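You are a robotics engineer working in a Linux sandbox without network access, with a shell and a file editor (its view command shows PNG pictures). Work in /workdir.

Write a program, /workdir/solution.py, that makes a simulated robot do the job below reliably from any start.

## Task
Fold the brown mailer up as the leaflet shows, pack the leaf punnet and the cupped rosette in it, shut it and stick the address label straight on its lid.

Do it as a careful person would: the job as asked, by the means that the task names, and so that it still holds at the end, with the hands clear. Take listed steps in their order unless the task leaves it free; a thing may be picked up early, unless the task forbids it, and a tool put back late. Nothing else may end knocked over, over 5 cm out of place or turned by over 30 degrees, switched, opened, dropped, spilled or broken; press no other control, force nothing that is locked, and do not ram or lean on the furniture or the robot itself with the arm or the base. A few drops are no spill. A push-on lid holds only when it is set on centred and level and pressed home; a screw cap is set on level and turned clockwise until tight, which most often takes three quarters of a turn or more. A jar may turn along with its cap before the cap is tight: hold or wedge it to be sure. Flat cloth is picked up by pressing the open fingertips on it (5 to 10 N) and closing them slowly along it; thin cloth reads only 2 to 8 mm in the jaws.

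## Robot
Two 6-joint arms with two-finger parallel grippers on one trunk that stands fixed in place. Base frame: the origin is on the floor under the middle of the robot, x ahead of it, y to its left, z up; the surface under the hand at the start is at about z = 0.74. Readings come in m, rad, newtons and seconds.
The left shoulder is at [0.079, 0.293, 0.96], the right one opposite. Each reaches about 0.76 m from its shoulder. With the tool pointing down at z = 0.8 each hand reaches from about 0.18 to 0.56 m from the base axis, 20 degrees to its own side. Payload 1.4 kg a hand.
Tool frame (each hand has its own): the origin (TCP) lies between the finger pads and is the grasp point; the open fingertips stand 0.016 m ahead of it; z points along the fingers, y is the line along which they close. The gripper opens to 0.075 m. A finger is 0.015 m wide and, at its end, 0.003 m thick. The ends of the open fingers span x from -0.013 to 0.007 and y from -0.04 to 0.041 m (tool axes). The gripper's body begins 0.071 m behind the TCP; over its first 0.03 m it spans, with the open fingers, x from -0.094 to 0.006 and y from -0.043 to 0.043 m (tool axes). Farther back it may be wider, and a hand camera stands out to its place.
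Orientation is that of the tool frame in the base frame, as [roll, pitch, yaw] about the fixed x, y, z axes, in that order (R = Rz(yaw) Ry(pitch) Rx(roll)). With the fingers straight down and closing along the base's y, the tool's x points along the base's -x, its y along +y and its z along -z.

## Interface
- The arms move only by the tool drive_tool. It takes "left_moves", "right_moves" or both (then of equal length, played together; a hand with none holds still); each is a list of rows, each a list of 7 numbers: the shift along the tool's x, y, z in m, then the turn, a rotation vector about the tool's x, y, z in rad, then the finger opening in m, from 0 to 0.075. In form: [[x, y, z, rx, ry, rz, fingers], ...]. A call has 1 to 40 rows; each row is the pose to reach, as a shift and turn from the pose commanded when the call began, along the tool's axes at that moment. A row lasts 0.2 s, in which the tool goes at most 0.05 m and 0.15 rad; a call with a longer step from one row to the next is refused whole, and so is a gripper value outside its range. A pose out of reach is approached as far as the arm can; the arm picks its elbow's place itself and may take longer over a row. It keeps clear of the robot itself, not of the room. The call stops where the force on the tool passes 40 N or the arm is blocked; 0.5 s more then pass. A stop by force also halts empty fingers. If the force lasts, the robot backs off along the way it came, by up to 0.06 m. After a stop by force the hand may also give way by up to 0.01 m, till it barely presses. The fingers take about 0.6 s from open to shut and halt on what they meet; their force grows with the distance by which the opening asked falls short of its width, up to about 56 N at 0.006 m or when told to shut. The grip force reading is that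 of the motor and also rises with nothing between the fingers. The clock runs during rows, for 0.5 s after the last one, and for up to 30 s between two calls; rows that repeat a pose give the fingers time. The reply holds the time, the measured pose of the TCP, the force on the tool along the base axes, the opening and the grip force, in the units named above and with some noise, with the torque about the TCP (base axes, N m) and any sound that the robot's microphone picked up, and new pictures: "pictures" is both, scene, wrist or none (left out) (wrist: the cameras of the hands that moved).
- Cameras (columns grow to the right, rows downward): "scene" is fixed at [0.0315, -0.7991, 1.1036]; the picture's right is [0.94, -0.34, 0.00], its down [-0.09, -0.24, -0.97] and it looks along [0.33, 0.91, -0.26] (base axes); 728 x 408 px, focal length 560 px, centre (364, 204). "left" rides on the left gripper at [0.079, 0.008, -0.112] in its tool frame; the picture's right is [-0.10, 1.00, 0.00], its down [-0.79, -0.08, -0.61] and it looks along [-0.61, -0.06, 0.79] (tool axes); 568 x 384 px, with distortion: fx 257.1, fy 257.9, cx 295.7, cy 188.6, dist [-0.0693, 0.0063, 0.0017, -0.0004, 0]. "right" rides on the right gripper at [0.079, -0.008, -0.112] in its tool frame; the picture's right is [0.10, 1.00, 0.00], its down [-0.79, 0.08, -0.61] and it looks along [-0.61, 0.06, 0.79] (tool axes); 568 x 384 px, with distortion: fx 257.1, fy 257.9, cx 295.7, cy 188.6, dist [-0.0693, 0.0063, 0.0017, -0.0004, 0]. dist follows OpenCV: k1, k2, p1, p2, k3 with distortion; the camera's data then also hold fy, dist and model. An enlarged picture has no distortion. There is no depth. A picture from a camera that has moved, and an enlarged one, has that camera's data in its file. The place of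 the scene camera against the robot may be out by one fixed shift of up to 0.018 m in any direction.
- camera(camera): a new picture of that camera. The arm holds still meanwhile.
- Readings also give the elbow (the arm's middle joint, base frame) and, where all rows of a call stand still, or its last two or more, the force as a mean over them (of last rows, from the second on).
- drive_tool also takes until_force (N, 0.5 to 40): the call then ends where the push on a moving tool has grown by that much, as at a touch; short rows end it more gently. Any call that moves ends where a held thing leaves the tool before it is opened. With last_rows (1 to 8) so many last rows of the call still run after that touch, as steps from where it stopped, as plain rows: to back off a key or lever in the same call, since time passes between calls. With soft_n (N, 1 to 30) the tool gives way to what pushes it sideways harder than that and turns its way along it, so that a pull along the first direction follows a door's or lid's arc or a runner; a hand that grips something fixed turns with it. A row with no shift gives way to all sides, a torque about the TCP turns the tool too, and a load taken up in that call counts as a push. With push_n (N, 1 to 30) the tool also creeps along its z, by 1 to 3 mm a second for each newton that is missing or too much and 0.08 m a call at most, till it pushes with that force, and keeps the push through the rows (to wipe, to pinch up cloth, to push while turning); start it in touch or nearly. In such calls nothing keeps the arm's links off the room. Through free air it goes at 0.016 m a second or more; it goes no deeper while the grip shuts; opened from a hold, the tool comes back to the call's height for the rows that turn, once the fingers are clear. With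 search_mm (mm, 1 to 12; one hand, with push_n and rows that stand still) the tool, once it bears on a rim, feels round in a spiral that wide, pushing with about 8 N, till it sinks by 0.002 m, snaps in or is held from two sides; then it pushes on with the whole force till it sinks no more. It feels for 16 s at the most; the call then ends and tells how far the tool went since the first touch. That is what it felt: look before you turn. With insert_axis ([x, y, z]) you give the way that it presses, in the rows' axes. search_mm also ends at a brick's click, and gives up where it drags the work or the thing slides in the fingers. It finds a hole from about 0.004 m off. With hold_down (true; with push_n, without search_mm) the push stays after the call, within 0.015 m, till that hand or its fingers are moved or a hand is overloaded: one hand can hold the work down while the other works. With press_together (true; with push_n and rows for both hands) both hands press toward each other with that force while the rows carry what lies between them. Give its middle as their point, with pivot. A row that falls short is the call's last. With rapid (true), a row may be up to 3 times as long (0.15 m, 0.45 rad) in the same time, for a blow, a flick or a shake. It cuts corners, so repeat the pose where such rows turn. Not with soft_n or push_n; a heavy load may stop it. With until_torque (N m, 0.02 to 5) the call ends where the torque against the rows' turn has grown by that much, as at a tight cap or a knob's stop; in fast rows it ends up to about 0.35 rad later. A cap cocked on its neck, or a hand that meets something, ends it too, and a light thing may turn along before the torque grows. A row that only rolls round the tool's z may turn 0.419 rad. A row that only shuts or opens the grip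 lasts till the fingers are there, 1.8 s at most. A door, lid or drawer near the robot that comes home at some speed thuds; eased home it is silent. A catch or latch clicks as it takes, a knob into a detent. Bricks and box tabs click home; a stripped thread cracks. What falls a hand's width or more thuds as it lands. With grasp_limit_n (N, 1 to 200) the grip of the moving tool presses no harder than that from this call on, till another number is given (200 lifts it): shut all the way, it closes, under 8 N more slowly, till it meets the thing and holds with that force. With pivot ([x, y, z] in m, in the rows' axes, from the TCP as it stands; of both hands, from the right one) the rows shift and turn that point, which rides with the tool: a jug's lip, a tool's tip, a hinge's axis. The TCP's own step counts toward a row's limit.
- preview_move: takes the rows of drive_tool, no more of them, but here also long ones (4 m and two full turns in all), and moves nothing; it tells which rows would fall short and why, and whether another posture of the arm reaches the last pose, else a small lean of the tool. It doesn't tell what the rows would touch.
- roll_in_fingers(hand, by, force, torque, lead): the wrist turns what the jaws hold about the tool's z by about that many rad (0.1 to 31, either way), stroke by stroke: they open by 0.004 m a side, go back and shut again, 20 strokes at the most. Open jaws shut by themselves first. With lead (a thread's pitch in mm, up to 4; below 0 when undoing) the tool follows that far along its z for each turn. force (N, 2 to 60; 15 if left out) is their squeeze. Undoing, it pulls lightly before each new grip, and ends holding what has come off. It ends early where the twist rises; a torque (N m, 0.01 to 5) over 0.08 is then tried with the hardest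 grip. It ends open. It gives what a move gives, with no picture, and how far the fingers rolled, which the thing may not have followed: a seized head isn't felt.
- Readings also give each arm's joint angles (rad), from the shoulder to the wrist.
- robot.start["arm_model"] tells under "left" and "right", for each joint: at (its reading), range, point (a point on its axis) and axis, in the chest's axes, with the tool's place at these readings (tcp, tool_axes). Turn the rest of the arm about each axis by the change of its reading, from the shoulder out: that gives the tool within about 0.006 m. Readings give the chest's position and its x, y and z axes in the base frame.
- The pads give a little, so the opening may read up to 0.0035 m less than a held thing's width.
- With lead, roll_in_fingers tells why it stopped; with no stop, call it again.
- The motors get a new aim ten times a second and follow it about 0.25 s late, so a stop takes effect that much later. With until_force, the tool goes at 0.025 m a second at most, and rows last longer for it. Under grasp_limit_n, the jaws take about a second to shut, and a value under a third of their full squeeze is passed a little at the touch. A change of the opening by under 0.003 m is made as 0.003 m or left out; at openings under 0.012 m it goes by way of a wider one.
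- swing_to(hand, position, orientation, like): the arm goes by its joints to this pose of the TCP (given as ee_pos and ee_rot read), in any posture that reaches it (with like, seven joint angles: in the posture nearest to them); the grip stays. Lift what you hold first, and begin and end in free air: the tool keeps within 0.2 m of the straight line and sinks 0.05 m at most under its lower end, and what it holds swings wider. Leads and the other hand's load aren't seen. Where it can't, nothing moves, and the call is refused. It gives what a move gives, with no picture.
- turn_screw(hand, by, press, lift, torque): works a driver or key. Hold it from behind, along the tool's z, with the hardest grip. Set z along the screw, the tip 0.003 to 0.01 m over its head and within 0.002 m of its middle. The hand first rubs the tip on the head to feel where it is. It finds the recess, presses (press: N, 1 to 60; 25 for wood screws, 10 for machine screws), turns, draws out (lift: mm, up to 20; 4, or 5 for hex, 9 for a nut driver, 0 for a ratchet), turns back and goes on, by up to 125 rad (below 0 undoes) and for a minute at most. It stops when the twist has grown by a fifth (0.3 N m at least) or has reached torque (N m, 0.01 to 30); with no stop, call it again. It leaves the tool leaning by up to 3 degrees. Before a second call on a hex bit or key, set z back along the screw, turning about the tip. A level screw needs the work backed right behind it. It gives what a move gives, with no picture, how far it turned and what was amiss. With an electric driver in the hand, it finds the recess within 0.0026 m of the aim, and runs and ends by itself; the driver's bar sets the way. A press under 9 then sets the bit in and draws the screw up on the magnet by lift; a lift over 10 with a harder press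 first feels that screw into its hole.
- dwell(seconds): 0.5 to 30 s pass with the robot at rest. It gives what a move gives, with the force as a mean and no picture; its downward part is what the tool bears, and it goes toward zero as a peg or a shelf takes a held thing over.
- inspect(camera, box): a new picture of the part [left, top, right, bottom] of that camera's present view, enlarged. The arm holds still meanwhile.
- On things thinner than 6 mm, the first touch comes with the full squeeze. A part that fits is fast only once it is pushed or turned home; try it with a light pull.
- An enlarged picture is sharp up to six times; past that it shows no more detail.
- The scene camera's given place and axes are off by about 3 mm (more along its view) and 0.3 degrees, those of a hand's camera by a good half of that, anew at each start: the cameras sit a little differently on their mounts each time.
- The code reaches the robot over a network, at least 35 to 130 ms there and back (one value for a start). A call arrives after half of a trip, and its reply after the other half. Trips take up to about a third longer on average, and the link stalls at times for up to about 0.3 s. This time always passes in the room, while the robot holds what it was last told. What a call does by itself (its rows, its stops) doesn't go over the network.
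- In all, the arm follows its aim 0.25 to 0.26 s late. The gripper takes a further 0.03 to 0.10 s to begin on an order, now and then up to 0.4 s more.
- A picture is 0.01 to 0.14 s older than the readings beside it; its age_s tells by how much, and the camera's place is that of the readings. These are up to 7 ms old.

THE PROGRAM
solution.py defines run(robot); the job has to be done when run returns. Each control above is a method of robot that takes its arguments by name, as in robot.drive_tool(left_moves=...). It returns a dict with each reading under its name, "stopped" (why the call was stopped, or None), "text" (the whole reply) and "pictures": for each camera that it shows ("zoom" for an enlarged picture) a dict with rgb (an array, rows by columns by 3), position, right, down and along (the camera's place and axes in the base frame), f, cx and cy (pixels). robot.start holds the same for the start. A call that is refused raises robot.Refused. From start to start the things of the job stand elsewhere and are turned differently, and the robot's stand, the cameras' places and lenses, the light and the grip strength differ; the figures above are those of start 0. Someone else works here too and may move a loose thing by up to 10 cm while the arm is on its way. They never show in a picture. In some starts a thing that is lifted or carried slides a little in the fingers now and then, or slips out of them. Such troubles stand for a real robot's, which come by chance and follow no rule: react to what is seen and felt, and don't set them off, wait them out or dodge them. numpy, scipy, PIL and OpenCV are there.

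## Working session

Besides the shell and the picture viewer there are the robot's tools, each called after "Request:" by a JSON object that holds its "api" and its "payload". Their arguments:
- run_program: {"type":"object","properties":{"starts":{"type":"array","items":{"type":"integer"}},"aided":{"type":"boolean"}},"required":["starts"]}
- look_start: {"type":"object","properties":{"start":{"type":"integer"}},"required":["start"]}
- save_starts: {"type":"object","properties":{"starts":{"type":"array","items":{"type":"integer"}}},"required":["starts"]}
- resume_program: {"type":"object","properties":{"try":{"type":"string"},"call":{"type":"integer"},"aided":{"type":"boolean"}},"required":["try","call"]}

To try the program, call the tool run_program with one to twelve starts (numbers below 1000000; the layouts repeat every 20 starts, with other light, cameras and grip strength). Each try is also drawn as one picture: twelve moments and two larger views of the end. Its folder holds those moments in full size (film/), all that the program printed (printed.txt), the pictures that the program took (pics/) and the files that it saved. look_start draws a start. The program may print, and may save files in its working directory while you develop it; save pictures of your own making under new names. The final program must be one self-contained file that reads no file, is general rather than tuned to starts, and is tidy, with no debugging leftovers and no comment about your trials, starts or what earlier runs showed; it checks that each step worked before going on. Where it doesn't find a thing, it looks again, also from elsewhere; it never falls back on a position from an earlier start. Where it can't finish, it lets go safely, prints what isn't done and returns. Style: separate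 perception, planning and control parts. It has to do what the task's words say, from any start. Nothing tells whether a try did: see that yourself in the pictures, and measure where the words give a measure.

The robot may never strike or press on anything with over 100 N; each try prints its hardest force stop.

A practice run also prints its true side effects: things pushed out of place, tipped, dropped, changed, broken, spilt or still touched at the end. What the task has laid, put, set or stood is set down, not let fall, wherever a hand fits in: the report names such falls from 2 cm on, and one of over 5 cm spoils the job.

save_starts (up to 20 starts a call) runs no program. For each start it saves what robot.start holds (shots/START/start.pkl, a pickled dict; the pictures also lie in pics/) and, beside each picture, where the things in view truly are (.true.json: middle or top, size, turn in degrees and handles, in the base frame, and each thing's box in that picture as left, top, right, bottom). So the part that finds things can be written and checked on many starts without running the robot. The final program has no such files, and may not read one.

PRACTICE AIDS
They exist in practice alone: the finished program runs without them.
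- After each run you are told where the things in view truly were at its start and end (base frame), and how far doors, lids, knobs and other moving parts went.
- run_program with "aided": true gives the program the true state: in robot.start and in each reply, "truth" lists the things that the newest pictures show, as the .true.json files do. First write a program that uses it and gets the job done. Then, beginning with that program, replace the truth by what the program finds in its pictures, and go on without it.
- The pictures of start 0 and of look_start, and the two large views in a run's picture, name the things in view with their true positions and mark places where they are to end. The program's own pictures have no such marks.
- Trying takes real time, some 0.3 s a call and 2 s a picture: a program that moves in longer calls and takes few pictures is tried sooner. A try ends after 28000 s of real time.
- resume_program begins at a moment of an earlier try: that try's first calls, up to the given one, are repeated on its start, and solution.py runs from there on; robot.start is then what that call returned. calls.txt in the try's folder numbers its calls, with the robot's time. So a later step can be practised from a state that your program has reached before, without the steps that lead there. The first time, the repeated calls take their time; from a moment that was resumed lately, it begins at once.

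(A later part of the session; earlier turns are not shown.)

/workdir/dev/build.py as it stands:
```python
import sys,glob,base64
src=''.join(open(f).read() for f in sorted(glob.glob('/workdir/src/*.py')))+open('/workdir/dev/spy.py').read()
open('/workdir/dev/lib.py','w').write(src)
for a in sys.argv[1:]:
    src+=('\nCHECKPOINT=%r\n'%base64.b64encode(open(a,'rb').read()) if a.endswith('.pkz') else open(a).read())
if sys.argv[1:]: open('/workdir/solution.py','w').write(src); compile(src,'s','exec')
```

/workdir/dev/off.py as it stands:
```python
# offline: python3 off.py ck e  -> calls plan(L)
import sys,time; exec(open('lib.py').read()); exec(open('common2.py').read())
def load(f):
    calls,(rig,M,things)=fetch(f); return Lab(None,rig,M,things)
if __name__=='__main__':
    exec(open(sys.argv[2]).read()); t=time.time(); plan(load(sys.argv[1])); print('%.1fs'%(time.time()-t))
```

```bash
cd /workdir; wc -l src/*.py dev/common*.py dev/spy.py dev/build.py dev/off.py
```

```text
  180 src/a_geom.py
   96 src/b_body.py
   83 src/b_box.py
   81 src/c_cam.py
  169 src/d_flat.py
   59 src/e_plan.py
  154 src/e_stroke.py
  220 src/f_ctl.py
  100 src/g_folds.py
   21 src/h_goods.py
   39 src/i_lid.py
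  266 dev/common.py
   68 dev/common2.py
   59 dev/spy.py
    6 dev/build.py
    6 dev/off.py
 1607 total
```

```bash
cd /workdir; cat src/a_geom.py src/b_body.py src/b_box.py
```

```text
import copy
import re
from functools import partial

import cv2
import numpy as np
from scipy.optimize import least_squares
from scipy.spatial.transform import Rotation

# ======================================================================
# Geometry and arm kinematics
# ======================================================================

X, Y, Z = np.eye(3)
MM = 0.001
DEG = np.pi / 180
HANDS = ("left", "right")


class Trouble(Exception):
    """A step cannot be done, or did not work."""


def unit(v):
    v = np.asarray(v, float)
    return v / np.linalg.norm(v)


def rot_about(k, angle):
    """Rotations about the k-th axis; like most functions here, for one angle or for an array of them."""
    i, j = (k + 1) % 3, (k + 2) % 3
    R = np.zeros(np.shape(angle) + (3, 3))
    R[..., k, k] = 1
    R[..., i, i] = R[..., j, j] = np.cos(angle)
    R[..., j, i] = np.sin(angle)
    R[..., i, j] = -R[..., j, i]
    return R


rot_x, rot_y, rot_z = (partial(rot_about, k) for k in range(3))


def from_rotvec(v):
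    return cv2.Rodrigues(np.array(v, float))[0]


def to_rotvec(R):
    return Rotation.from_matrix(R).as_rotvec()


def pose(R, p):
    T = np.zeros(np.broadcast_shapes(np.shape(R)[:-2], np.shape(p)[:-1]) + (4, 4))
    T[..., :3, :3], T[..., :3, 3], T[..., 3, 3] = R, p, 1
    return T


def shift(p):
    return pose(np.eye(3), p)


def twist(x):
    """The pose made of the shift x[:3] and the rotation vector x[3:6]."""
    return pose(from_rotvec(x[3:6]), x[:3])


def untwist(T):
    return np.r_[T[:3, 3], to_rotvec(T[:3, :3])]


def inv(T):
    return pose(T[:3, :3].T, -T[:3, :3].T @ T[:3, 3])


def apply(T, points):
    points = np.asarray(points, float)
    offset = T[..., None, :3, 3] if points.ndim > 1 else T[..., :3, 3]
    return points @ T[..., :3, :3].swapaxes(-1, -2) + offset


def axes(z, x_hint):
    """The orientation with the given z axis whose x axis is nearest to the hint."""
    z = unit(z)
    x = unit(x_hint - z * np.dot(x_hint, z))
    return np.column_stack([x, np.cross(z, x), z])


def heading(a):
    return np.array([np.cos(a), np.sin(a), 0.0])


def yaw_of(T):
    return np.arctan2(T[1, 0], T[0, 0])


def wrap(a):
    return (a + np.pi) % (2 * np.pi) - np.pi


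DOWN = np.diag([-1.0, 1.0, -1.0])
SHOULDER = {"left": np.array([0.06, 0.3, 0.96]), "right": np.array([0.06, -0.3, 0.96])}
SHOULDER_OFFSET, UPPER_ARM, WRIST_LINK = 0.02, 0.264, 0.074
FOREARM, FOREARM_BEND = np.hypot(0.245, 0.06), np.arctan2(0.06, 0.245)
WRIST_TO_TCP = np.array([0.044, 0.0, 0.1663])
JOINT_LOW = np.array([-2.58, -1.535, FOREARM_BEND + 0.2, -1.535, 0.035, -2.059])
JOINT_HIGH = np.array([2.58, 2.059, 3.054, 1.535, 3.106, 2.059])
TIP = np.array([-0.001, 0.0, 0.016])


def chain(hand, q):
    """Points on the six joint axes, the axes, and the pose of the TCP."""
    q1, q2, q3, q4, q5, q6 = np.moveaxis(q, -1, 0)
    turret = rot_z(q1)
    shoulder = SHOULDER[hand] + turret[..., 0] * SHOULDER_OFFSET
    elbow = shoulder + (turret @ rot_y(q2))[..., 2] * UPPER_ARM
    wrist = elbow + (turret @ rot_y(q2 + q3 - FOREARM_BEND))[..., 2] * FOREARM
    pitched = turret @ rot_y(q2 + q3 + q4 - np.pi)
    centre = wrist - pitched[..., 2] * WRIST_LINK
    yawed = pitched @ rot_x(np.pi / 2 - q5)
    R = yawed @ rot_z(-q6) @ DOWN
    points = np.stack([np.broadcast_to(SHOULDER[hand], centre.shape), shoulder, elbow, wrist, centre, centre], -2)
    directions = np.stack([turret[..., 2], *[turret[..., 1]] * 3, -pitched[..., 0], -yawed[..., 2]], -2)
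    return points, directions, pose(R, centre + R @ WRIST_TO_TCP)


def forward(hand, q):
    return chain(hand, q)[2]


def jacobian(hand, q, point=TIP):
    points, directions, T = chain(hand, q)
    return np.vstack([np.cross(directions, apply(T, point) - points).T, directions.T])


def inverse(hand, T):
    """Joint angles for a pose of the TCP. Where the arm is too short, it is stretched toward the pose."""
    R = T[..., :3, :3]
    x, y, z = np.moveaxis(T[..., :3, 3] - R @ WRIST_TO_TCP - SHOULDER[hand], -1, 0)
    turret = np.arctan2(y, x)
    local = rot_z(-turret) @ R
    yaw = -np.arcsin(np.clip(local[..., 1, 2], -1, 1))
    pitch = np.arctan2(-local[..., 0, 2], -local[..., 2, 2])
    out, up = np.hypot(x, y) - SHOULDER_OFFSET + WRIST_LINK * np.sin(pitch), z + WRIST_LINK * np.cos(pitch)
    bend = np.arccos(np.clip((out * out + up * up - UPPER_ARM ** 2 - FOREARM ** 2) / (2 * UPPER_ARM * FOREARM), -1, 1))
    q2 = np.arctan2(out, up) - np.arctan2(FOREARM * np.sin(bend), UPPER_ARM + FOREARM * np.cos(bend))
    q3 = bend + FOREARM_BEND
    rest = rot_x(yaw) @ rot_y(-pitch) @ local @ DOWN
    roll = -np.arctan2(rest[..., 1, 0], rest[..., 0, 0])
    return np.stack([turret, q2, q3, pitch + np.pi - q2 - q3, yaw + np.pi / 2, roll], -1)


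def joint_margin(q):
    return np.minimum(q - JOINT_LOW, JOINT_HIGH - q).min(-1)


def gravity_torque(hand, q):
    """A rough figure for the torque that the arm's own weight puts on each joint."""
    p, directions, T = chain(hand, q)
    masses = ((1.5, (p[1] + p[2]) / 2, 2), (1.0, (p[2] + p[3]) / 2, 3), (0.8, p[4], 4),
              (0.75, p[4] + 0.07 * T[:3, 2], 6))
    torque = np.zeros(6)
    for mass, centre, count in masses:
        arm = centre - p[:count]
        torque[:count] += 9.81 * mass * (directions[:count, 1] * arm[:, 0] - directions[:count, 0] * arm[:, 1])
    return torque


def read_pose(reply, hand):
    return pose(Rotation.from_euler("xyz", reply[hand + "_ee_rot"]).as_matrix(), reply[hand + "_ee_pos"])


def tip_pose(R, p, point=TIP):
    """The pose of the TCP that puts a point of the tool at p."""
    return pose(R, np.asarray(p, float) - R @ point)


def blend(A, B, t, point=TIP):
    """A pose between A and B, such that the given point of the tool goes straight."""
    R = A[:3, :3] @ from_rotvec(t * to_rotvec(A[:3, :3].T @ B[:3, :3]))
    return tip_pose(R, (1 - t) * apply(A, point) + t * apply(B, point), point)



# ======================================================================
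# The robot's shape, as balls
# ======================================================================

def ball_row(a, b, count):
    """Evenly spaced balls (x, y, z, radius) from a to b, given in mm."""
    return np.linspace(a, b, count) * MM


FINGER_BALLS = np.vstack([
    ball_row((-1, 1.5, 12, 4.5), (-3, 5, -17, 7.5), 5), ball_row((-5, 7, -28, 9.5), (-8, 12, -58, 13), 3),
    ball_row((-10, 2, 4, 4.5), (-33, 5, -21, 6), 5), ball_row((-19, 5, -18, 8), (-30, 11, -56, 13), 3),
    ball_row((-40, 6, -32, 8), (-58, 9, -50, 10), 3), ball_row((-52, 12, -60, 12), (-88, 11, -61, 10), 3)])
PALM_BALLS = np.vstack([
    *(ball_row((-82, y, -80, 14), (-6, y, -80, 14), 5) for y in (-30, 0, 30)),
    ball_row((-44, 0, -105, 33), (-44, 0, -166, 35), 3), ball_row((-82, 0, -98, 16), (-82, 0, -98, 16), 1)])
CAMERA_BALLS = {hand: np.vstack([ball_row((0, 0, -118, 9), (62, 6 * side, -120, 8), 5),
                                 ball_row((82, 8 * side, -120, 17), (82, 8 * side, -120, 17), 1)])
                for hand, side in (("left", 1), ("right", -1))}
WRIST_BALLS = np.vstack([ball_row((72, 0, 0, 40), (62, 0, 35, 40), 2), ball_row((0, 0, 74, 46), (30, 0, 60, 40), 2)])
FOREARM_BALLS = ball_row((-60, 0, 0, 42), (-60, 0, 245, 38), 6)
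UPPER_ARM_BALLS = ball_row((0, 0, 0, 50), (0, 0, 264, 50), 5)


def hand_balls(hand, opening):
    """The gripper in its tool frame."""
    finger = FINGER_BALLS + [0, opening / 2, 0, 0]
    return np.vstack([finger, finger * [1, -1, 1, 1], PALM_BALLS, CAMERA_BALLS[hand]])


def moved_balls(T, balls):
    centres = apply(T, balls[:, :3])
    return np.concatenate([centres, np.broadcast_to(balls[:, 3:], centres.shape[:-1] + (1,))], -1)


def arm_balls(hand, q, opening):
    """Gripper, wrist, forearm and upper arm in the base frame."""
    points, directions, T = chain(hand, q)
    back, side = -directions[..., 4, :], directions[..., 3, :]
    wrist = pose(np.stack([back, side, np.cross(back, side)], -1), points[..., 4, :])
    forearm = pose(rot_z(q[..., 0]) @ rot_y(q[..., 1] + q[..., 2]), points[..., 2, :])
    upper_arm = pose(rot_z(q[..., 0]) @ rot_y(q[..., 1]), points[..., 1, :])
    return np.concatenate([moved_balls(T, hand_balls(hand, opening)), moved_balls(wrist, WRIST_BALLS),
                           moved_balls(forearm, FOREARM_BALLS), moved_balls(upper_arm, UPPER_ARM_BALLS)], -2)


def gap_between(a, b):
    """The least distance between the balls `a` (or each of several such sets) and the balls `b`."""
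    squares = (a[..., :3] ** 2).sum(-1, keepdims=True) + (b[:, :3] ** 2).sum(1) - 2 * a[..., :3] @ b[:, :3].T
    return (np.sqrt(np.maximum(squares, 0)) - a[..., 3:] - b[:, 3]).min((-1, -2))


class Slab:
    """A convex outline in the plane z = 0 of some frame, with a thickness."""

    def __init__(self, outline, thickness):
        corners = cv2.convexHull(np.array(outline, np.float32)[:, :2].copy())[:, 0].astype(float)
        sides = np.roll(corners, -1, 0) - corners
        normals = sides[:, ::-1] * [1, -1] / np.linalg.norm(sides, axis=1, keepdims=True)
        self.corners, self.thickness = corners, thickness
        self.planes = np.vstack([(0, 0, 1, 0), np.c_[normals, np.zeros(len(sides)), -(normals * corners).sum(1)]])


def cuboid(length, width, height):
    return Slab(np.array([(1, 1), (-1, 1), (-1, -1), (1, -1)]) * [length / 2, width / 2], height)


class Blocks:
    """Obstacles by name, each a pose and a slab."""

    def __init__(self, slabs):
        self.names = list(slabs)
        self.planes = [(slab.planes @ inv(T)).astype(np.float32) for T, slab in slabs.values()]
        self.half = [np.float32(slab.thickness / 2) for _, slab in slabs.values()]

    def distances(self, balls):
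        """The distance of each ball (columns) from each obstacle (rows)."""
        centres, radii = np.c_[balls[:, :3], np.ones(len(balls))].T.astype(np.float32), balls[:, 3].astype(np.float32)
        rows = []
        for planes, half in zip(self.planes, self.half):
            heights = planes @ centres
            beside, above = heights[1:].max(0), np.abs(heights[0]) - half
            outside = np.sqrt(np.maximum(beside, 0) ** 2 + np.maximum(above, 0) ** 2)
            rows.append(outside + np.minimum(np.maximum(beside, above), 0) - radii)
        return np.array(rows)

    def gaps(self, balls):
        """The least distance of each obstacle from a set of balls, or from each of several sets."""
        return self.distances(balls.reshape(-1, 4)).reshape(-1, *balls.shape[:-1]).min(-1)


PLINTH = (shift([0.0, 0.0, 0.82]), cuboid(0.344, 1.1, 0.09))
TABLE_TOP, CARD = 0.74, 0.003



# ======================================================================
# The mailer: panels on creases. Its frame has u to the right, v toward the lid and w up.
# ======================================================================

BACKING = 0.03


class Panel:
    """A panel of the blank: its outline when flat, and the crease on which it folds up (given in mm)."""

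    def __init__(self, parent, crease, outward, outline):
        self.parent = parent
        self.outward = np.array([*outward, 0.0])
        self.axis = np.cross(self.outward, Z)
        self.crease = self.outward * crease * MM
        self.outline = np.c_[np.array(outline) * MM, np.zeros(len(outline))]
        self.slab, self.thick_slab = Slab(self.outline, CARD), Slab(self.outline, CARD + BACKING)

    def fold(self, angle):
        R = from_rotvec(self.axis * angle)
        return pose(R, self.crease - R @ self.crease)


def mirrored(half):
    return [*half, *((-u, v) for u, v in half[::-1])]


PANELS = {
    "base": Panel(None, 0, (0, 1), mirrored([(83.3, -49), (83.3, 49)])),
    "front": Panel("base", 49, (0, -1), mirrored([(80, -49), (80, -112.9), (11.5, -112.9), (8, -104)])),
    "back": Panel("base", 49, (0, 1), mirrored([(80, 49), (80, 112.9), (72.3, 112.9), (72.3, 111.6)])),
    "lid": Panel("back", 111.6, (0, 1), mirrored([(72.2, 111.6), (72.2, 206.4)])),
    "tuck": Panel("lid", 206.4, (0, 1), mirrored([(67.6, 206.4), (67.6, 245), (66.2, 251), (61.4, 258.6),
                                                  (54, 263.7), (48, 265)]))}
SIDE = {"left": -1, "right": 1}
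for side_name, side_sign in SIDE.items():
    for part, holder, place, corners in (
            ("outer", "base", 83.3, [(83.3, -50.6), (147.6, -50.6), (147.6, 50.6), (83.3, 50.6)]),
            ("top", side_name + " outer", 146.3, [(146.3, -46.5), (153.1, -46.5), (153.1, 46.5), (146.3, 46.5)]),
            ("inner", side_name + " top", 153.1, [(153.1, -46.5), (214.6, -43.7), (214.6, 43.7), (153.1, 46.5)]),
            ("front ear", "front", 80, [(80, -53.3), (80, -110.2), (100.3, -109.3), (125.1, -94.6), (125.1, -56.9),
                                        (121.3, -53.3)]),
            ("back ear", "back", 80, [(80, 53.3), (121.3, 53.3), (125.1, 56.9), (125.1, 94.6), (100.3, 109.3),
                                      (80, 110.2)]),
            ("wing", "lid", 72.2, [(72.2, 116.4), (81, 117.1), (90.6, 120.7), (106, 131.8), (126.3, 155.8),
                                   (126.3, 182.1), (72.2, 201.4)])):
        PANELS[f"{side_name} {part}"] = Panel(holder, place, (side_sign, 0), [(side_sign * u, v) for u, v in corners])


def family(name):
    """A panel and all that hang on it."""
    return [name, *(member for child, panel in PANELS.items() if panel.parent == name for member in family(child))]


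class Mailer:
    """Where the mailer is, and how far each crease is folded."""

    def __init__(self, T, angles=None):
        self.pose = T
        self.angles = {name: 0.0 for name in PANELS} | (angles or {})

    def folded(self, **degrees):
        return Mailer(self.pose, self.angles | {name: angle * DEG for name, angle in degrees.items()})

    def placed(self, T):
        return Mailer(T, self.angles)

    def toward(self, other, t):
        angles = {name: a + t * (other.angles[name] - a) for name, a in self.angles.items()}
        return Mailer(blend(self.pose, other.pose, t, np.zeros(3)), angles)

    def poses(self):
        """For each panel, what takes its points from the flat blank to the base frame."""
        poses = {None: self.pose}
        for name, panel in PANELS.items():
            poses[name] = poses[panel.parent] @ panel.fold(self.angles[name])
        return poses

    def boxes(self):
        poses = self.poses()
        return {name: (poses[name], panel.slab) for name, panel in PANELS.items()}
```

```bash
cd /workdir; cat src/e_plan.py src/e_stroke.py src/f_ctl.py
```

```text
# ======================================================================
# Planning: free ways for the arms
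# ======================================================================

class Room:
    """What one arm has to keep clear of."""

    def __init__(self, hand, boxes, other_arm, opening):
        self.hand, self.other_arm, self.opening = hand, other_arm, opening
        self.blocks = Blocks(boxes)

    def gaps(self, q):
        balls = arm_balls(self.hand, q, self.opening)
        return np.append(self.blocks.gaps(balls), gap_between(balls, self.other_arm) - 0.01)

    def way(self, start, goal, room=0.015):
        """Joint angles from start to goal with free straight stretches between them."""
        near = [(q, np.minimum(self.gaps(q) - 0.002, room)) for q in (start, goal)]

        def free(q):
            need = np.minimum(*(least + 0.06 * np.abs(q - end).max() for end, least in near))
            return (self.gaps(q) >= np.minimum(need, room)).all()

        def joined(a, b):
            count = int(np.abs(b - a).max() / 0.035) + 1
            return all(free(a + (b - a) * k / count) for k in sorted(range(1, count + 1), key=lambda k: -(k & -k)))

        if joined(start, goal):
            return [goal]
        random = np.random.default_rng(0)
        trees = [[(start, None)], [(goal, None)]]
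        for attempt in range(4000):
            grown, other = trees[attempt % 2], trees[1 - attempt % 2]
            aim = start + (goal - start) * random.uniform() + random.normal(size=6) * (0.25 + attempt / 3000)
            aim = np.clip(aim, JOINT_LOW + 0.1, JOINT_HIGH - 0.1)
            parent = min(grown, key=lambda node: np.linalg.norm(node[0] - aim))
            q = parent[0] + (aim - parent[0]) * min(1, 0.4 / np.linalg.norm(aim - parent[0]))
            if joined(parent[0], q):
                grown.append((q, parent))
                meeting = min(other, key=lambda node: np.linalg.norm(node[0] - q))
                if joined(q, meeting[0]):
                    halves = [lineage(grown[-1]), lineage(meeting)][::1 - 2 * (attempt % 2)]
                    return straightened(halves[0][::-1] + halves[1], joined)
        raise Trouble(f"the {self.hand} arm finds no free way")


def lineage(node):
    return [] if node is None else [node[0]] + lineage(node[1])


def straightened(way, joined):
    """The way without its start and without the corners that can be cut."""
    kept, at = [], 0
    while at < len(way) - 1:
        at = next(k for k in range(len(way) - 1, at, -1) if k == at + 1 or joined(way[at], way[k]))
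        kept.append(way[at])
    return kept


# ======================================================================
# Planning: strokes of a hand on the mailer
# ======================================================================

def orientation_grid(leans=90, rolls=24, widest=66 * DEG):
    """Evenly spread orientations of a tool that points more or less down."""
    k = np.arange(leans)
    by, toward = np.arccos(1 - (1 - np.cos(widest)) * k / (leans - 1)), k * np.pi * (3 - np.sqrt(5))
    leaned = rot_z(toward) @ rot_y(by) @ rot_z(-toward)
    return (leaned[:, None] @ rot_z(np.arange(rolls) * 2 * np.pi / rolls) @ DOWN).reshape(-1, 3, 3)


ANY_WAY = orientation_grid()
TABLE = (shift([0.5, 0.0, TABLE_TOP - 0.1]), cuboid(2.0, 2.0, 0.2))


def shortage(have, want, scale):
    return (np.maximum(want - have, 0) / scale) ** 2


class Key:
    """A moment of a stroke: a point of the tool lies at a point of a panel and pushes.

    Lengths are in mm and forces in N, along the axes of the flat blank; `ways` are the tool's allowed orientations
    in the level frame of the mailer.
    """

    def __init__(self, mailer, panel, point, push=(0, 0, 0), opening=0, ways=ANY_WAY, tool=(0, 0, 0), rows=1,
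                 stop=False, rigid=False, wait=0):
        self.mailer, self.panel, self.rows, self.rigid = mailer, panel, rows, rigid
        self.stop, self.wait = stop or wait > 0, wait
        self.point, self.push = np.array(point) * MM, np.array(push, float)
        self.opening, self.tool = opening * MM, TIP + np.array(tool) * MM
        self.ways = rot_z(yaw_of(mailer.pose)) @ np.reshape(ways, (-1, 3, 3))

    def place(self):
        return apply(self.mailer.poses()[self.panel], self.point)

    def force(self):
        return self.mailer.poses()[self.panel][:3, :3] @ self.push

    def span(self):
        """The opening with which the hand is rated: what is held between the jaws is not in their way."""
        return max(self.opening, 0.022 * self.rigid)

    def poses(self):
        return tip_pose(self.ways, self.place(), self.tool)

    def slabs(self):
        """The panels as obstacles. Those being touched are thickened on their far side, so nothing goes through."""
        slabs = self.mailer.boxes()
        if self.opening == 0 and abs(self.point[2]) > CARD / 3:
            for name in family(self.panel):
                if name == self.panel or abs(self.mailer.angles[name]) < 20 * DEG and self.panel != "base":
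                    slabs[name] = slabs[name][0] @ shift(-np.sign(self.point[2]) * BACKING / 2 * Z), PANELS[name].thick_slab
        return slabs

    def toward(self, other, t):
        """The moment a fraction t of the way to the other key."""
        between = copy.copy(other)
        between.mailer = self.mailer.toward(other.mailer, t)
        point = self.point if self.panel == other.panel else apply(inv(self.mailer.poses()[other.panel]), self.place())
        push = self.force() @ self.mailer.poses()[other.panel][:3, :3]
        between.point, between.push = point + t * (other.point - point), push + t * (other.push - push)
        between.opening = self.opening + t * (other.opening - self.opening)
        between.tool = self.tool + t * (other.tool - self.tool)
        between.stop = other.stop and t == 1
        return between


class Judge:
    """Rates poses of one hand: 0 is comfortable and clear of everything, a few is tight, 100 or more will not do."""

    def __init__(self, arm, things, other_arm):
        self.arm, self.other_arm = arm, other_arm
        self.things = Blocks({"plinth": PLINTH} | things)

    def parts(self, poses, opening, slabs):
        """The costs of each pose by cause; `slabs` are the panels, which only the fingertips may come near."""
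        q = inverse(self.arm.hand, poses)
        margin = joint_margin(q - self.arm.calibration.values[:6])
        costs = {"joints": shortage(margin, 0.3, 0.12) + 100 * (margin < 0.06),
                 "stretch": shortage(q[:, 2] - FOREARM_BEND, 1.1, 0.25)}
        live = np.flatnonzero(margin >= 0.06)
        if len(live) == 0:
            return costs
        balls = arm_balls(self.arm.hand, q[live], opening)
        tips = apply(poses[live], TIP + np.outer([-0.5, 0.5], Y) * opening)
        from_tips = np.linalg.norm(balls[:, :, None, :3] - tips[:, None], axis=3).min(2)
        padded = balls + np.clip(0.16 * from_tips - 5 * MM, -5 * MM, 8 * MM)[..., None] * [0, 0, 0, 1]
        panels = Blocks({"table": TABLE} | slabs)
        found = dict(zip(panels.names, shortage(panels.gaps(padded[:, :-5]), 0, 3 * MM)))
        gaps = self.things.gaps(balls[:, :-5])
        found |= zip(self.things.names, shortage(gaps, 15 * MM, 6 * MM) + 100 * (gaps < 2 * MM))
        gap = gap_between(balls, self.other_arm)
        found["other arm"] = shortage(gap, 35 * MM, 10 * MM) + 100 * (gap < 10 * MM)
        for name, cost in found.items():
            costs[name] = np.zeros(len(poses))
            costs[name][live] = cost
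        return costs

    def cost(self, poses, opening, slabs):
        return sum(self.parts(poses, opening, slabs).values()) + 0.5 * (1 + poses[:, 2, 2])


class Stroke:
    """The rows of a stroke through its keys, with the tool turned the best way at each."""

    def __init__(self, judge, keys, step=0.008):
        self.hand = judge.arm.hand
        chosen, self.cost = self._best_ways(judge, keys)
        self.rows = [(chosen[0], keys[0])]
        for A, B, a, b in zip(chosen, chosen[1:], keys, keys[1:]):
            way = 2 * np.linalg.norm(a.toward(b, 0.5).place() - a.place())
            turn = np.abs(inverse(self.hand, A) - inverse(self.hand, B)).max()
            count = max(b.rows, int(max(way / step, turn / 0.09) + 0.5))
            for t in np.arange(1, count + 1) / count:
                key = a.toward(b, t)
                self.rows.append((tip_pose(blend(A, B, t)[:3, :3], key.place(), key.tool), key))

    def _best_ways(self, judge, keys, kept=250):
        layers, total, before, best = [], None, None, None
        for key in keys:
            poses = key.poses()
            cost = judge.cost(poses, key.span(), key.slabs())
            best = best if key.rigid else np.argsort(cost)[:kept]
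            q, cost, parents = inverse(self.hand, poses[best]), cost[best], None
            if total is not None:
                moves = total + 2 * ((q[:, None] - before) ** 2).sum(2) + 1e4 * key.rigid * (1 - np.eye(len(q), len(before)))
                parents, cost = moves.argmin(1), cost + moves.min(1)
            layers.append((poses[best], parents))
            total, before = cost, q
        at, chosen = total.argmin(), []
        for poses, parents in layers[::-1]:
            chosen.insert(0, poses[at])
            at = None if parents is None else parents[at]
        return chosen, total.min()

    def samples(self, count=10):
        return [self.rows[int(k)] for k in np.linspace(0, len(self.rows) - 1, count)]

    def swept(self):
        """The balls of the arm all along the stroke."""
        return np.vstack([arm_balls(self.hand, inverse(self.hand, T), key.opening) for T, key in self.samples()])

    def slabs(self):
        """The panels all along the stroke."""
        seen = {}
        for _, key in self.samples():
            for name, (T, slab) in key.mailer.boxes().items():
                seen[name, T.round(3).tobytes()] = T, slab
        return seen

# ======================================================================
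# Control
# ======================================================================

OPEN = 0.075
STIFFNESS = np.array([80.0, 80.0, 80.0, 10.0, 10.0, 10.0])
FRICTION = np.array([0.38, 0.18, 0.39, 0.78, 0.78, 0.75]) * DEG
FRICTION_PER_TORQUE = np.array([0.0, 0.14, 0.12, 0.0, 0.0, 0.0]) * DEG
HABIT_SPREAD = np.r_[np.full(6, 0.25), np.full(6, 0.03), 0.07]


class Arm:
    """What is known of one arm, and the commands that make up for its friction."""

    def __init__(self, hand, reply):
        self.hand = hand
        self.calibration = Calibration(hand)
        self.commanded = read_pose(reply, hand)
        self.joints = inverse(hand, self.commanded)
        self.aim = self.joints.copy()
        self.sense = np.zeros(6)
        self.bias = np.zeros(6)
        self.push = np.zeros(3)
        self.habits, self.habit_slopes, self.lessons = np.zeros(13), np.zeros((6, 13)), []
        self.opening = self.width = reply[hand + "_grip_width"]
        self.goal = self.tool()

    def tool(self):
        """The true pose of the TCP."""
        return self.calibration.tool(self.joints, self.sense, self.load(self.joints, self.push))

    def load(self, q, push):
        """The torque that bends each joint."""
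        return gravity_torque(self.hand, q) - push @ jacobian(self.hand, q)[:3]

    def tip(self):
        return apply(self.tool(), TIP)

    def lag(self):
        """How far the fingertips have stayed from where they were sent."""
        return self.tip() - apply(self.goal, TIP)

    def reading_for(self, T):
        q = inverse(self.hand, T)
        return q - self.calibration.error(q, self.sense)

    def margin(self, T):
        return joint_margin(self.reading_for(T))

    def command_for(self, T, push):
        """The pose to command next so that the TCP truly goes to T and the fingertips push with that force."""
        q0 = inverse(self.hand, T)
        if joint_margin(q0) < -0.15:
            raise Trouble(f"the {self.hand} arm cannot reach that pose")
        aim = q0 - self.calibration.error(q0, 0)
        self.sense = np.clip(self.sense + (aim - self.aim) / 0.0015, -1, 1)
        self.aim, self.goal, self.push = aim, T, np.asarray(push, float)
        friction = FRICTION + FRICTION_PER_TORQUE * np.abs(self.load(q0, self.push))
        droop = gravity_torque(self.hand, q0) / STIFFNESS
        self.habit_slopes = np.c_[np.diag(self.sense * friction), np.diag(-droop), -droop] * HABIT_SPREAD
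        q = aim + self.sense * (friction + self.calibration.values[6:12]) + self.habit_slopes @ self.habits + self.bias
        q += self.push @ jacobian(self.hand, q0)[:3] * (1 / STIFFNESS + self.calibration.sag)
        return forward(self.hand, np.clip(q, JOINT_LOW + 0.004, JOINT_HIGH - 0.004))

    def shortfall(self):
        """By how much each joint's reading falls short of its aim."""
        return self.aim + self.sense * self.calibration.values[6:12] - self.joints

    def learn(self):
        """At rest in free air: refit how much more friction and droop this arm has than is usual."""
        needed = self.shortfall() + self.habit_slopes @ self.habits + self.bias
        if np.abs(self.shortfall()).max() < 2.5 * DEG:
            self.lessons.append(np.c_[self.habit_slopes, needed] / (0.25 * DEG))
            rows = np.vstack(self.lessons)
            self.habits = np.linalg.solve(rows[:, :-1].T @ rows[:, :-1] + np.eye(13), rows[:, :-1].T @ rows[:, -1])

    def trim(self, gain=1.0, limit=np.inf):
        """Lean the commands on by what the joints fell short."""
        short = self.shortfall()
        short[np.abs(short) < 0.0012] = 0
        back = (short * self.sense < 0) | (np.abs(self.sense) < 1)
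        self.sense = np.where(back & (short != 0), np.sign(short), self.sense)
        self.bias = np.clip(self.bias + gain * np.where(back, 0, short), -limit, limit)

    def start_afresh(self):
        """Take the measured pose as the commanded one, as the robot does after a stop."""
        self.commanded, self.aim = forward(self.hand, self.joints), self.joints.copy()
        self.sense, self.bias, self.push = np.zeros(6), np.zeros(6), np.zeros(3)
        self.goal = self.tool()

    def update(self, reply):
        self.joints = inverse(self.hand, read_pose(reply, self.hand))
        self.width = reply[self.hand + "_grip_width"]
        self.force = np.array(reply[self.hand + "_contact_force"])


class Rig:
    """Moves the hands along true poses and takes pictures with true camera poses."""

    def __init__(self, robot):
        self.robot = robot
        self.arms = {h: Arm(h, robot.start) for h in HANDS}
        self.reply = robot.start
        self.heard = []

    def __getitem__(self, hand):
        return self.arms[hand]

    def play(self, tracks, openings=None, pushes=None, carrying=False, **options):
        """Run one true pose a row for each hand in `tracks`; shorter tracks wait at their end."""
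        count = max(len(track) for track in tracks.values())
        commands = {}
        for hand, track in tracks.items():
            arm = self.arms[hand]
            widths = (openings or {}).get(hand, arm.opening)
            widths = list(np.atleast_1d(widths))
            forces = list(np.atleast_2d((pushes or {}).get(hand, arm.push)))
            rows = zip(*((list(items) + [items[-1]] * count)[:count] for items in (track, forces, widths)))
            commands[hand] = [(arm.command_for(T, F), float(np.clip(w, 0, OPEN))) for T, F, w in rows]
        return self._drive(commands, carrying, options)

    def _drive(self, commands, carrying, options):
        while any(commands.values()):
            commands, moves = self._within_row_limits(commands), {}
            for hand, rows in commands.items():
                arm = self.arms[hand]
                back = inv(arm.commanded)
                moves[hand + "_moves"] = [[*map(float, untwist(back @ T)), w] for T, w in rows[:40]]
                arm.commanded, arm.opening = rows[:40][-1]
            self._take(self.robot.drive_tool(**moves, **options))
            text, done = self.reply["text"], 40
            let_go = re.search(r"stopped in row (\d+).*left the tool", text)
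            if let_go and not carrying:
                count = len(next(iter(commands.values())))
                done = min(int(let_go[1]), count - 1)
                for hand, arm in self.arms.items():
                    commands.setdefault(hand, [(arm.commanded, arm.opening)] * count)
                    arm.commanded = read_pose(self.reply, hand)
            elif self.reply["stopped"] or "short" in text:
                for hand in HANDS:
                    if self.reply["stopped"] or hand + " hand out of reach" in text:
                        self.arms[hand].start_afresh()
                return False
            commands = {hand: rows[done:] for hand, rows in commands.items()}
        return True

    def _within_row_limits(self, commands):
        last = {h: self.arms[h].commanded for h in commands}
        split = {h: [] for h in commands}
        for rows in zip(*commands.values()):
            steps = [untwist(inv(last[h]) @ T) for h, (T, _) in zip(commands, rows)]
            parts = int(max(max(np.linalg.norm(s[:3]) / 0.047, np.linalg.norm(s[3:]) / 0.14) for s in steps)) + 1
            for h, (T, width) in zip(commands, rows):
                split[h] += [(blend(last[h], T, k / parts, np.zeros(3)), width) for k in range(1, parts + 1)]
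                last[h] = T
        return split

    def _take(self, reply):
        self.reply = reply
        for arm in self.arms.values():
            arm.update(reply)

    def line(self, hand, poses, speed):
        """Rows that take the fingertips straight through the given poses, at `speed` in m/s."""
        rows, last = [], self.arms[hand].goal
        for T in poses:
            way = np.linalg.norm(apply(T, TIP) - apply(last, TIP))
            turn = np.linalg.norm(to_rotvec(last[:3, :3].T @ T[:3, :3]))
            count = int(max(way / (0.2 * speed), turn / min(0.11, 1.2 * speed))) + 1
            rows += [blend(last, T, k / count) for k in range(1, count + 1)]
            last = T
        return rows

    def swing(self, hand, poses):
        """Rows that go through the given poses evenly in the joints."""
        rows, last = [], inverse(hand, self.arms[hand].goal)
        for T in poses:
            q = inverse(hand, T)
            count = int(np.abs(q - last).max() / 0.08) + 1
            rows += [forward(hand, last + (q - last) * k / count) for k in range(1, count + 1)]
            last = q
        return rows

    def eased(self, hand, rows):
        """The same rows with a gentle end."""
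        before = rows[-2] if len(rows) > 1 else self.arms[hand].goal
        return rows[:-1] + [blend(before, rows[-1], t) for t in (0.6, 0.9, 1.0, 1.0)]

    def move(self, hand, *poses, speed=0.08, opening=None, **options):
        rows = self.eased(hand, self.line(hand, poses, speed))
        return self.play({hand: rows}, None if opening is None else {hand: opening}, **options)

    def settle(self, hand, tolerance=0.0008, tries=4, limit=0.03):
        """Trim the commands till the fingertips are where they were sent."""
        arm = self.arms[hand]
        for _ in range(tries):
            if np.linalg.norm(arm.lag()) < tolerance:
                return True
            arm.trim(limit=limit)
            self.play({hand: [arm.goal] * 2})
        return np.linalg.norm(arm.lag()) < tolerance

    def grip(self, hand, opening, rows=4, **options):
        return self.play({hand: [self.arms[hand].goal] * rows}, {hand: opening}, **options)

    def look(self, camera, box=None):
        """A new picture, enlarged if a box is given, with the true pose of its camera."""
        if box is None:
            picture = Picture(self.robot.camera(camera=camera)["pictures"][camera])
        else:
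            picture = Picture(self.robot.inspect(camera=camera, box=[int(b) for b in box])["pictures"]["zoom"])
        if camera in HANDS:
            arm = self.arms[camera]
            picture.hand, picture.joints, picture.sense = camera, arm.joints.copy(), arm.sense.copy()
            picture.mount = inv(forward(camera, arm.joints)) @ picture.pose
            picture.pose = arm.tool() @ arm.calibration.mount_error @ picture.mount
        mask_hands(picture, self.arms)
        return picture
```

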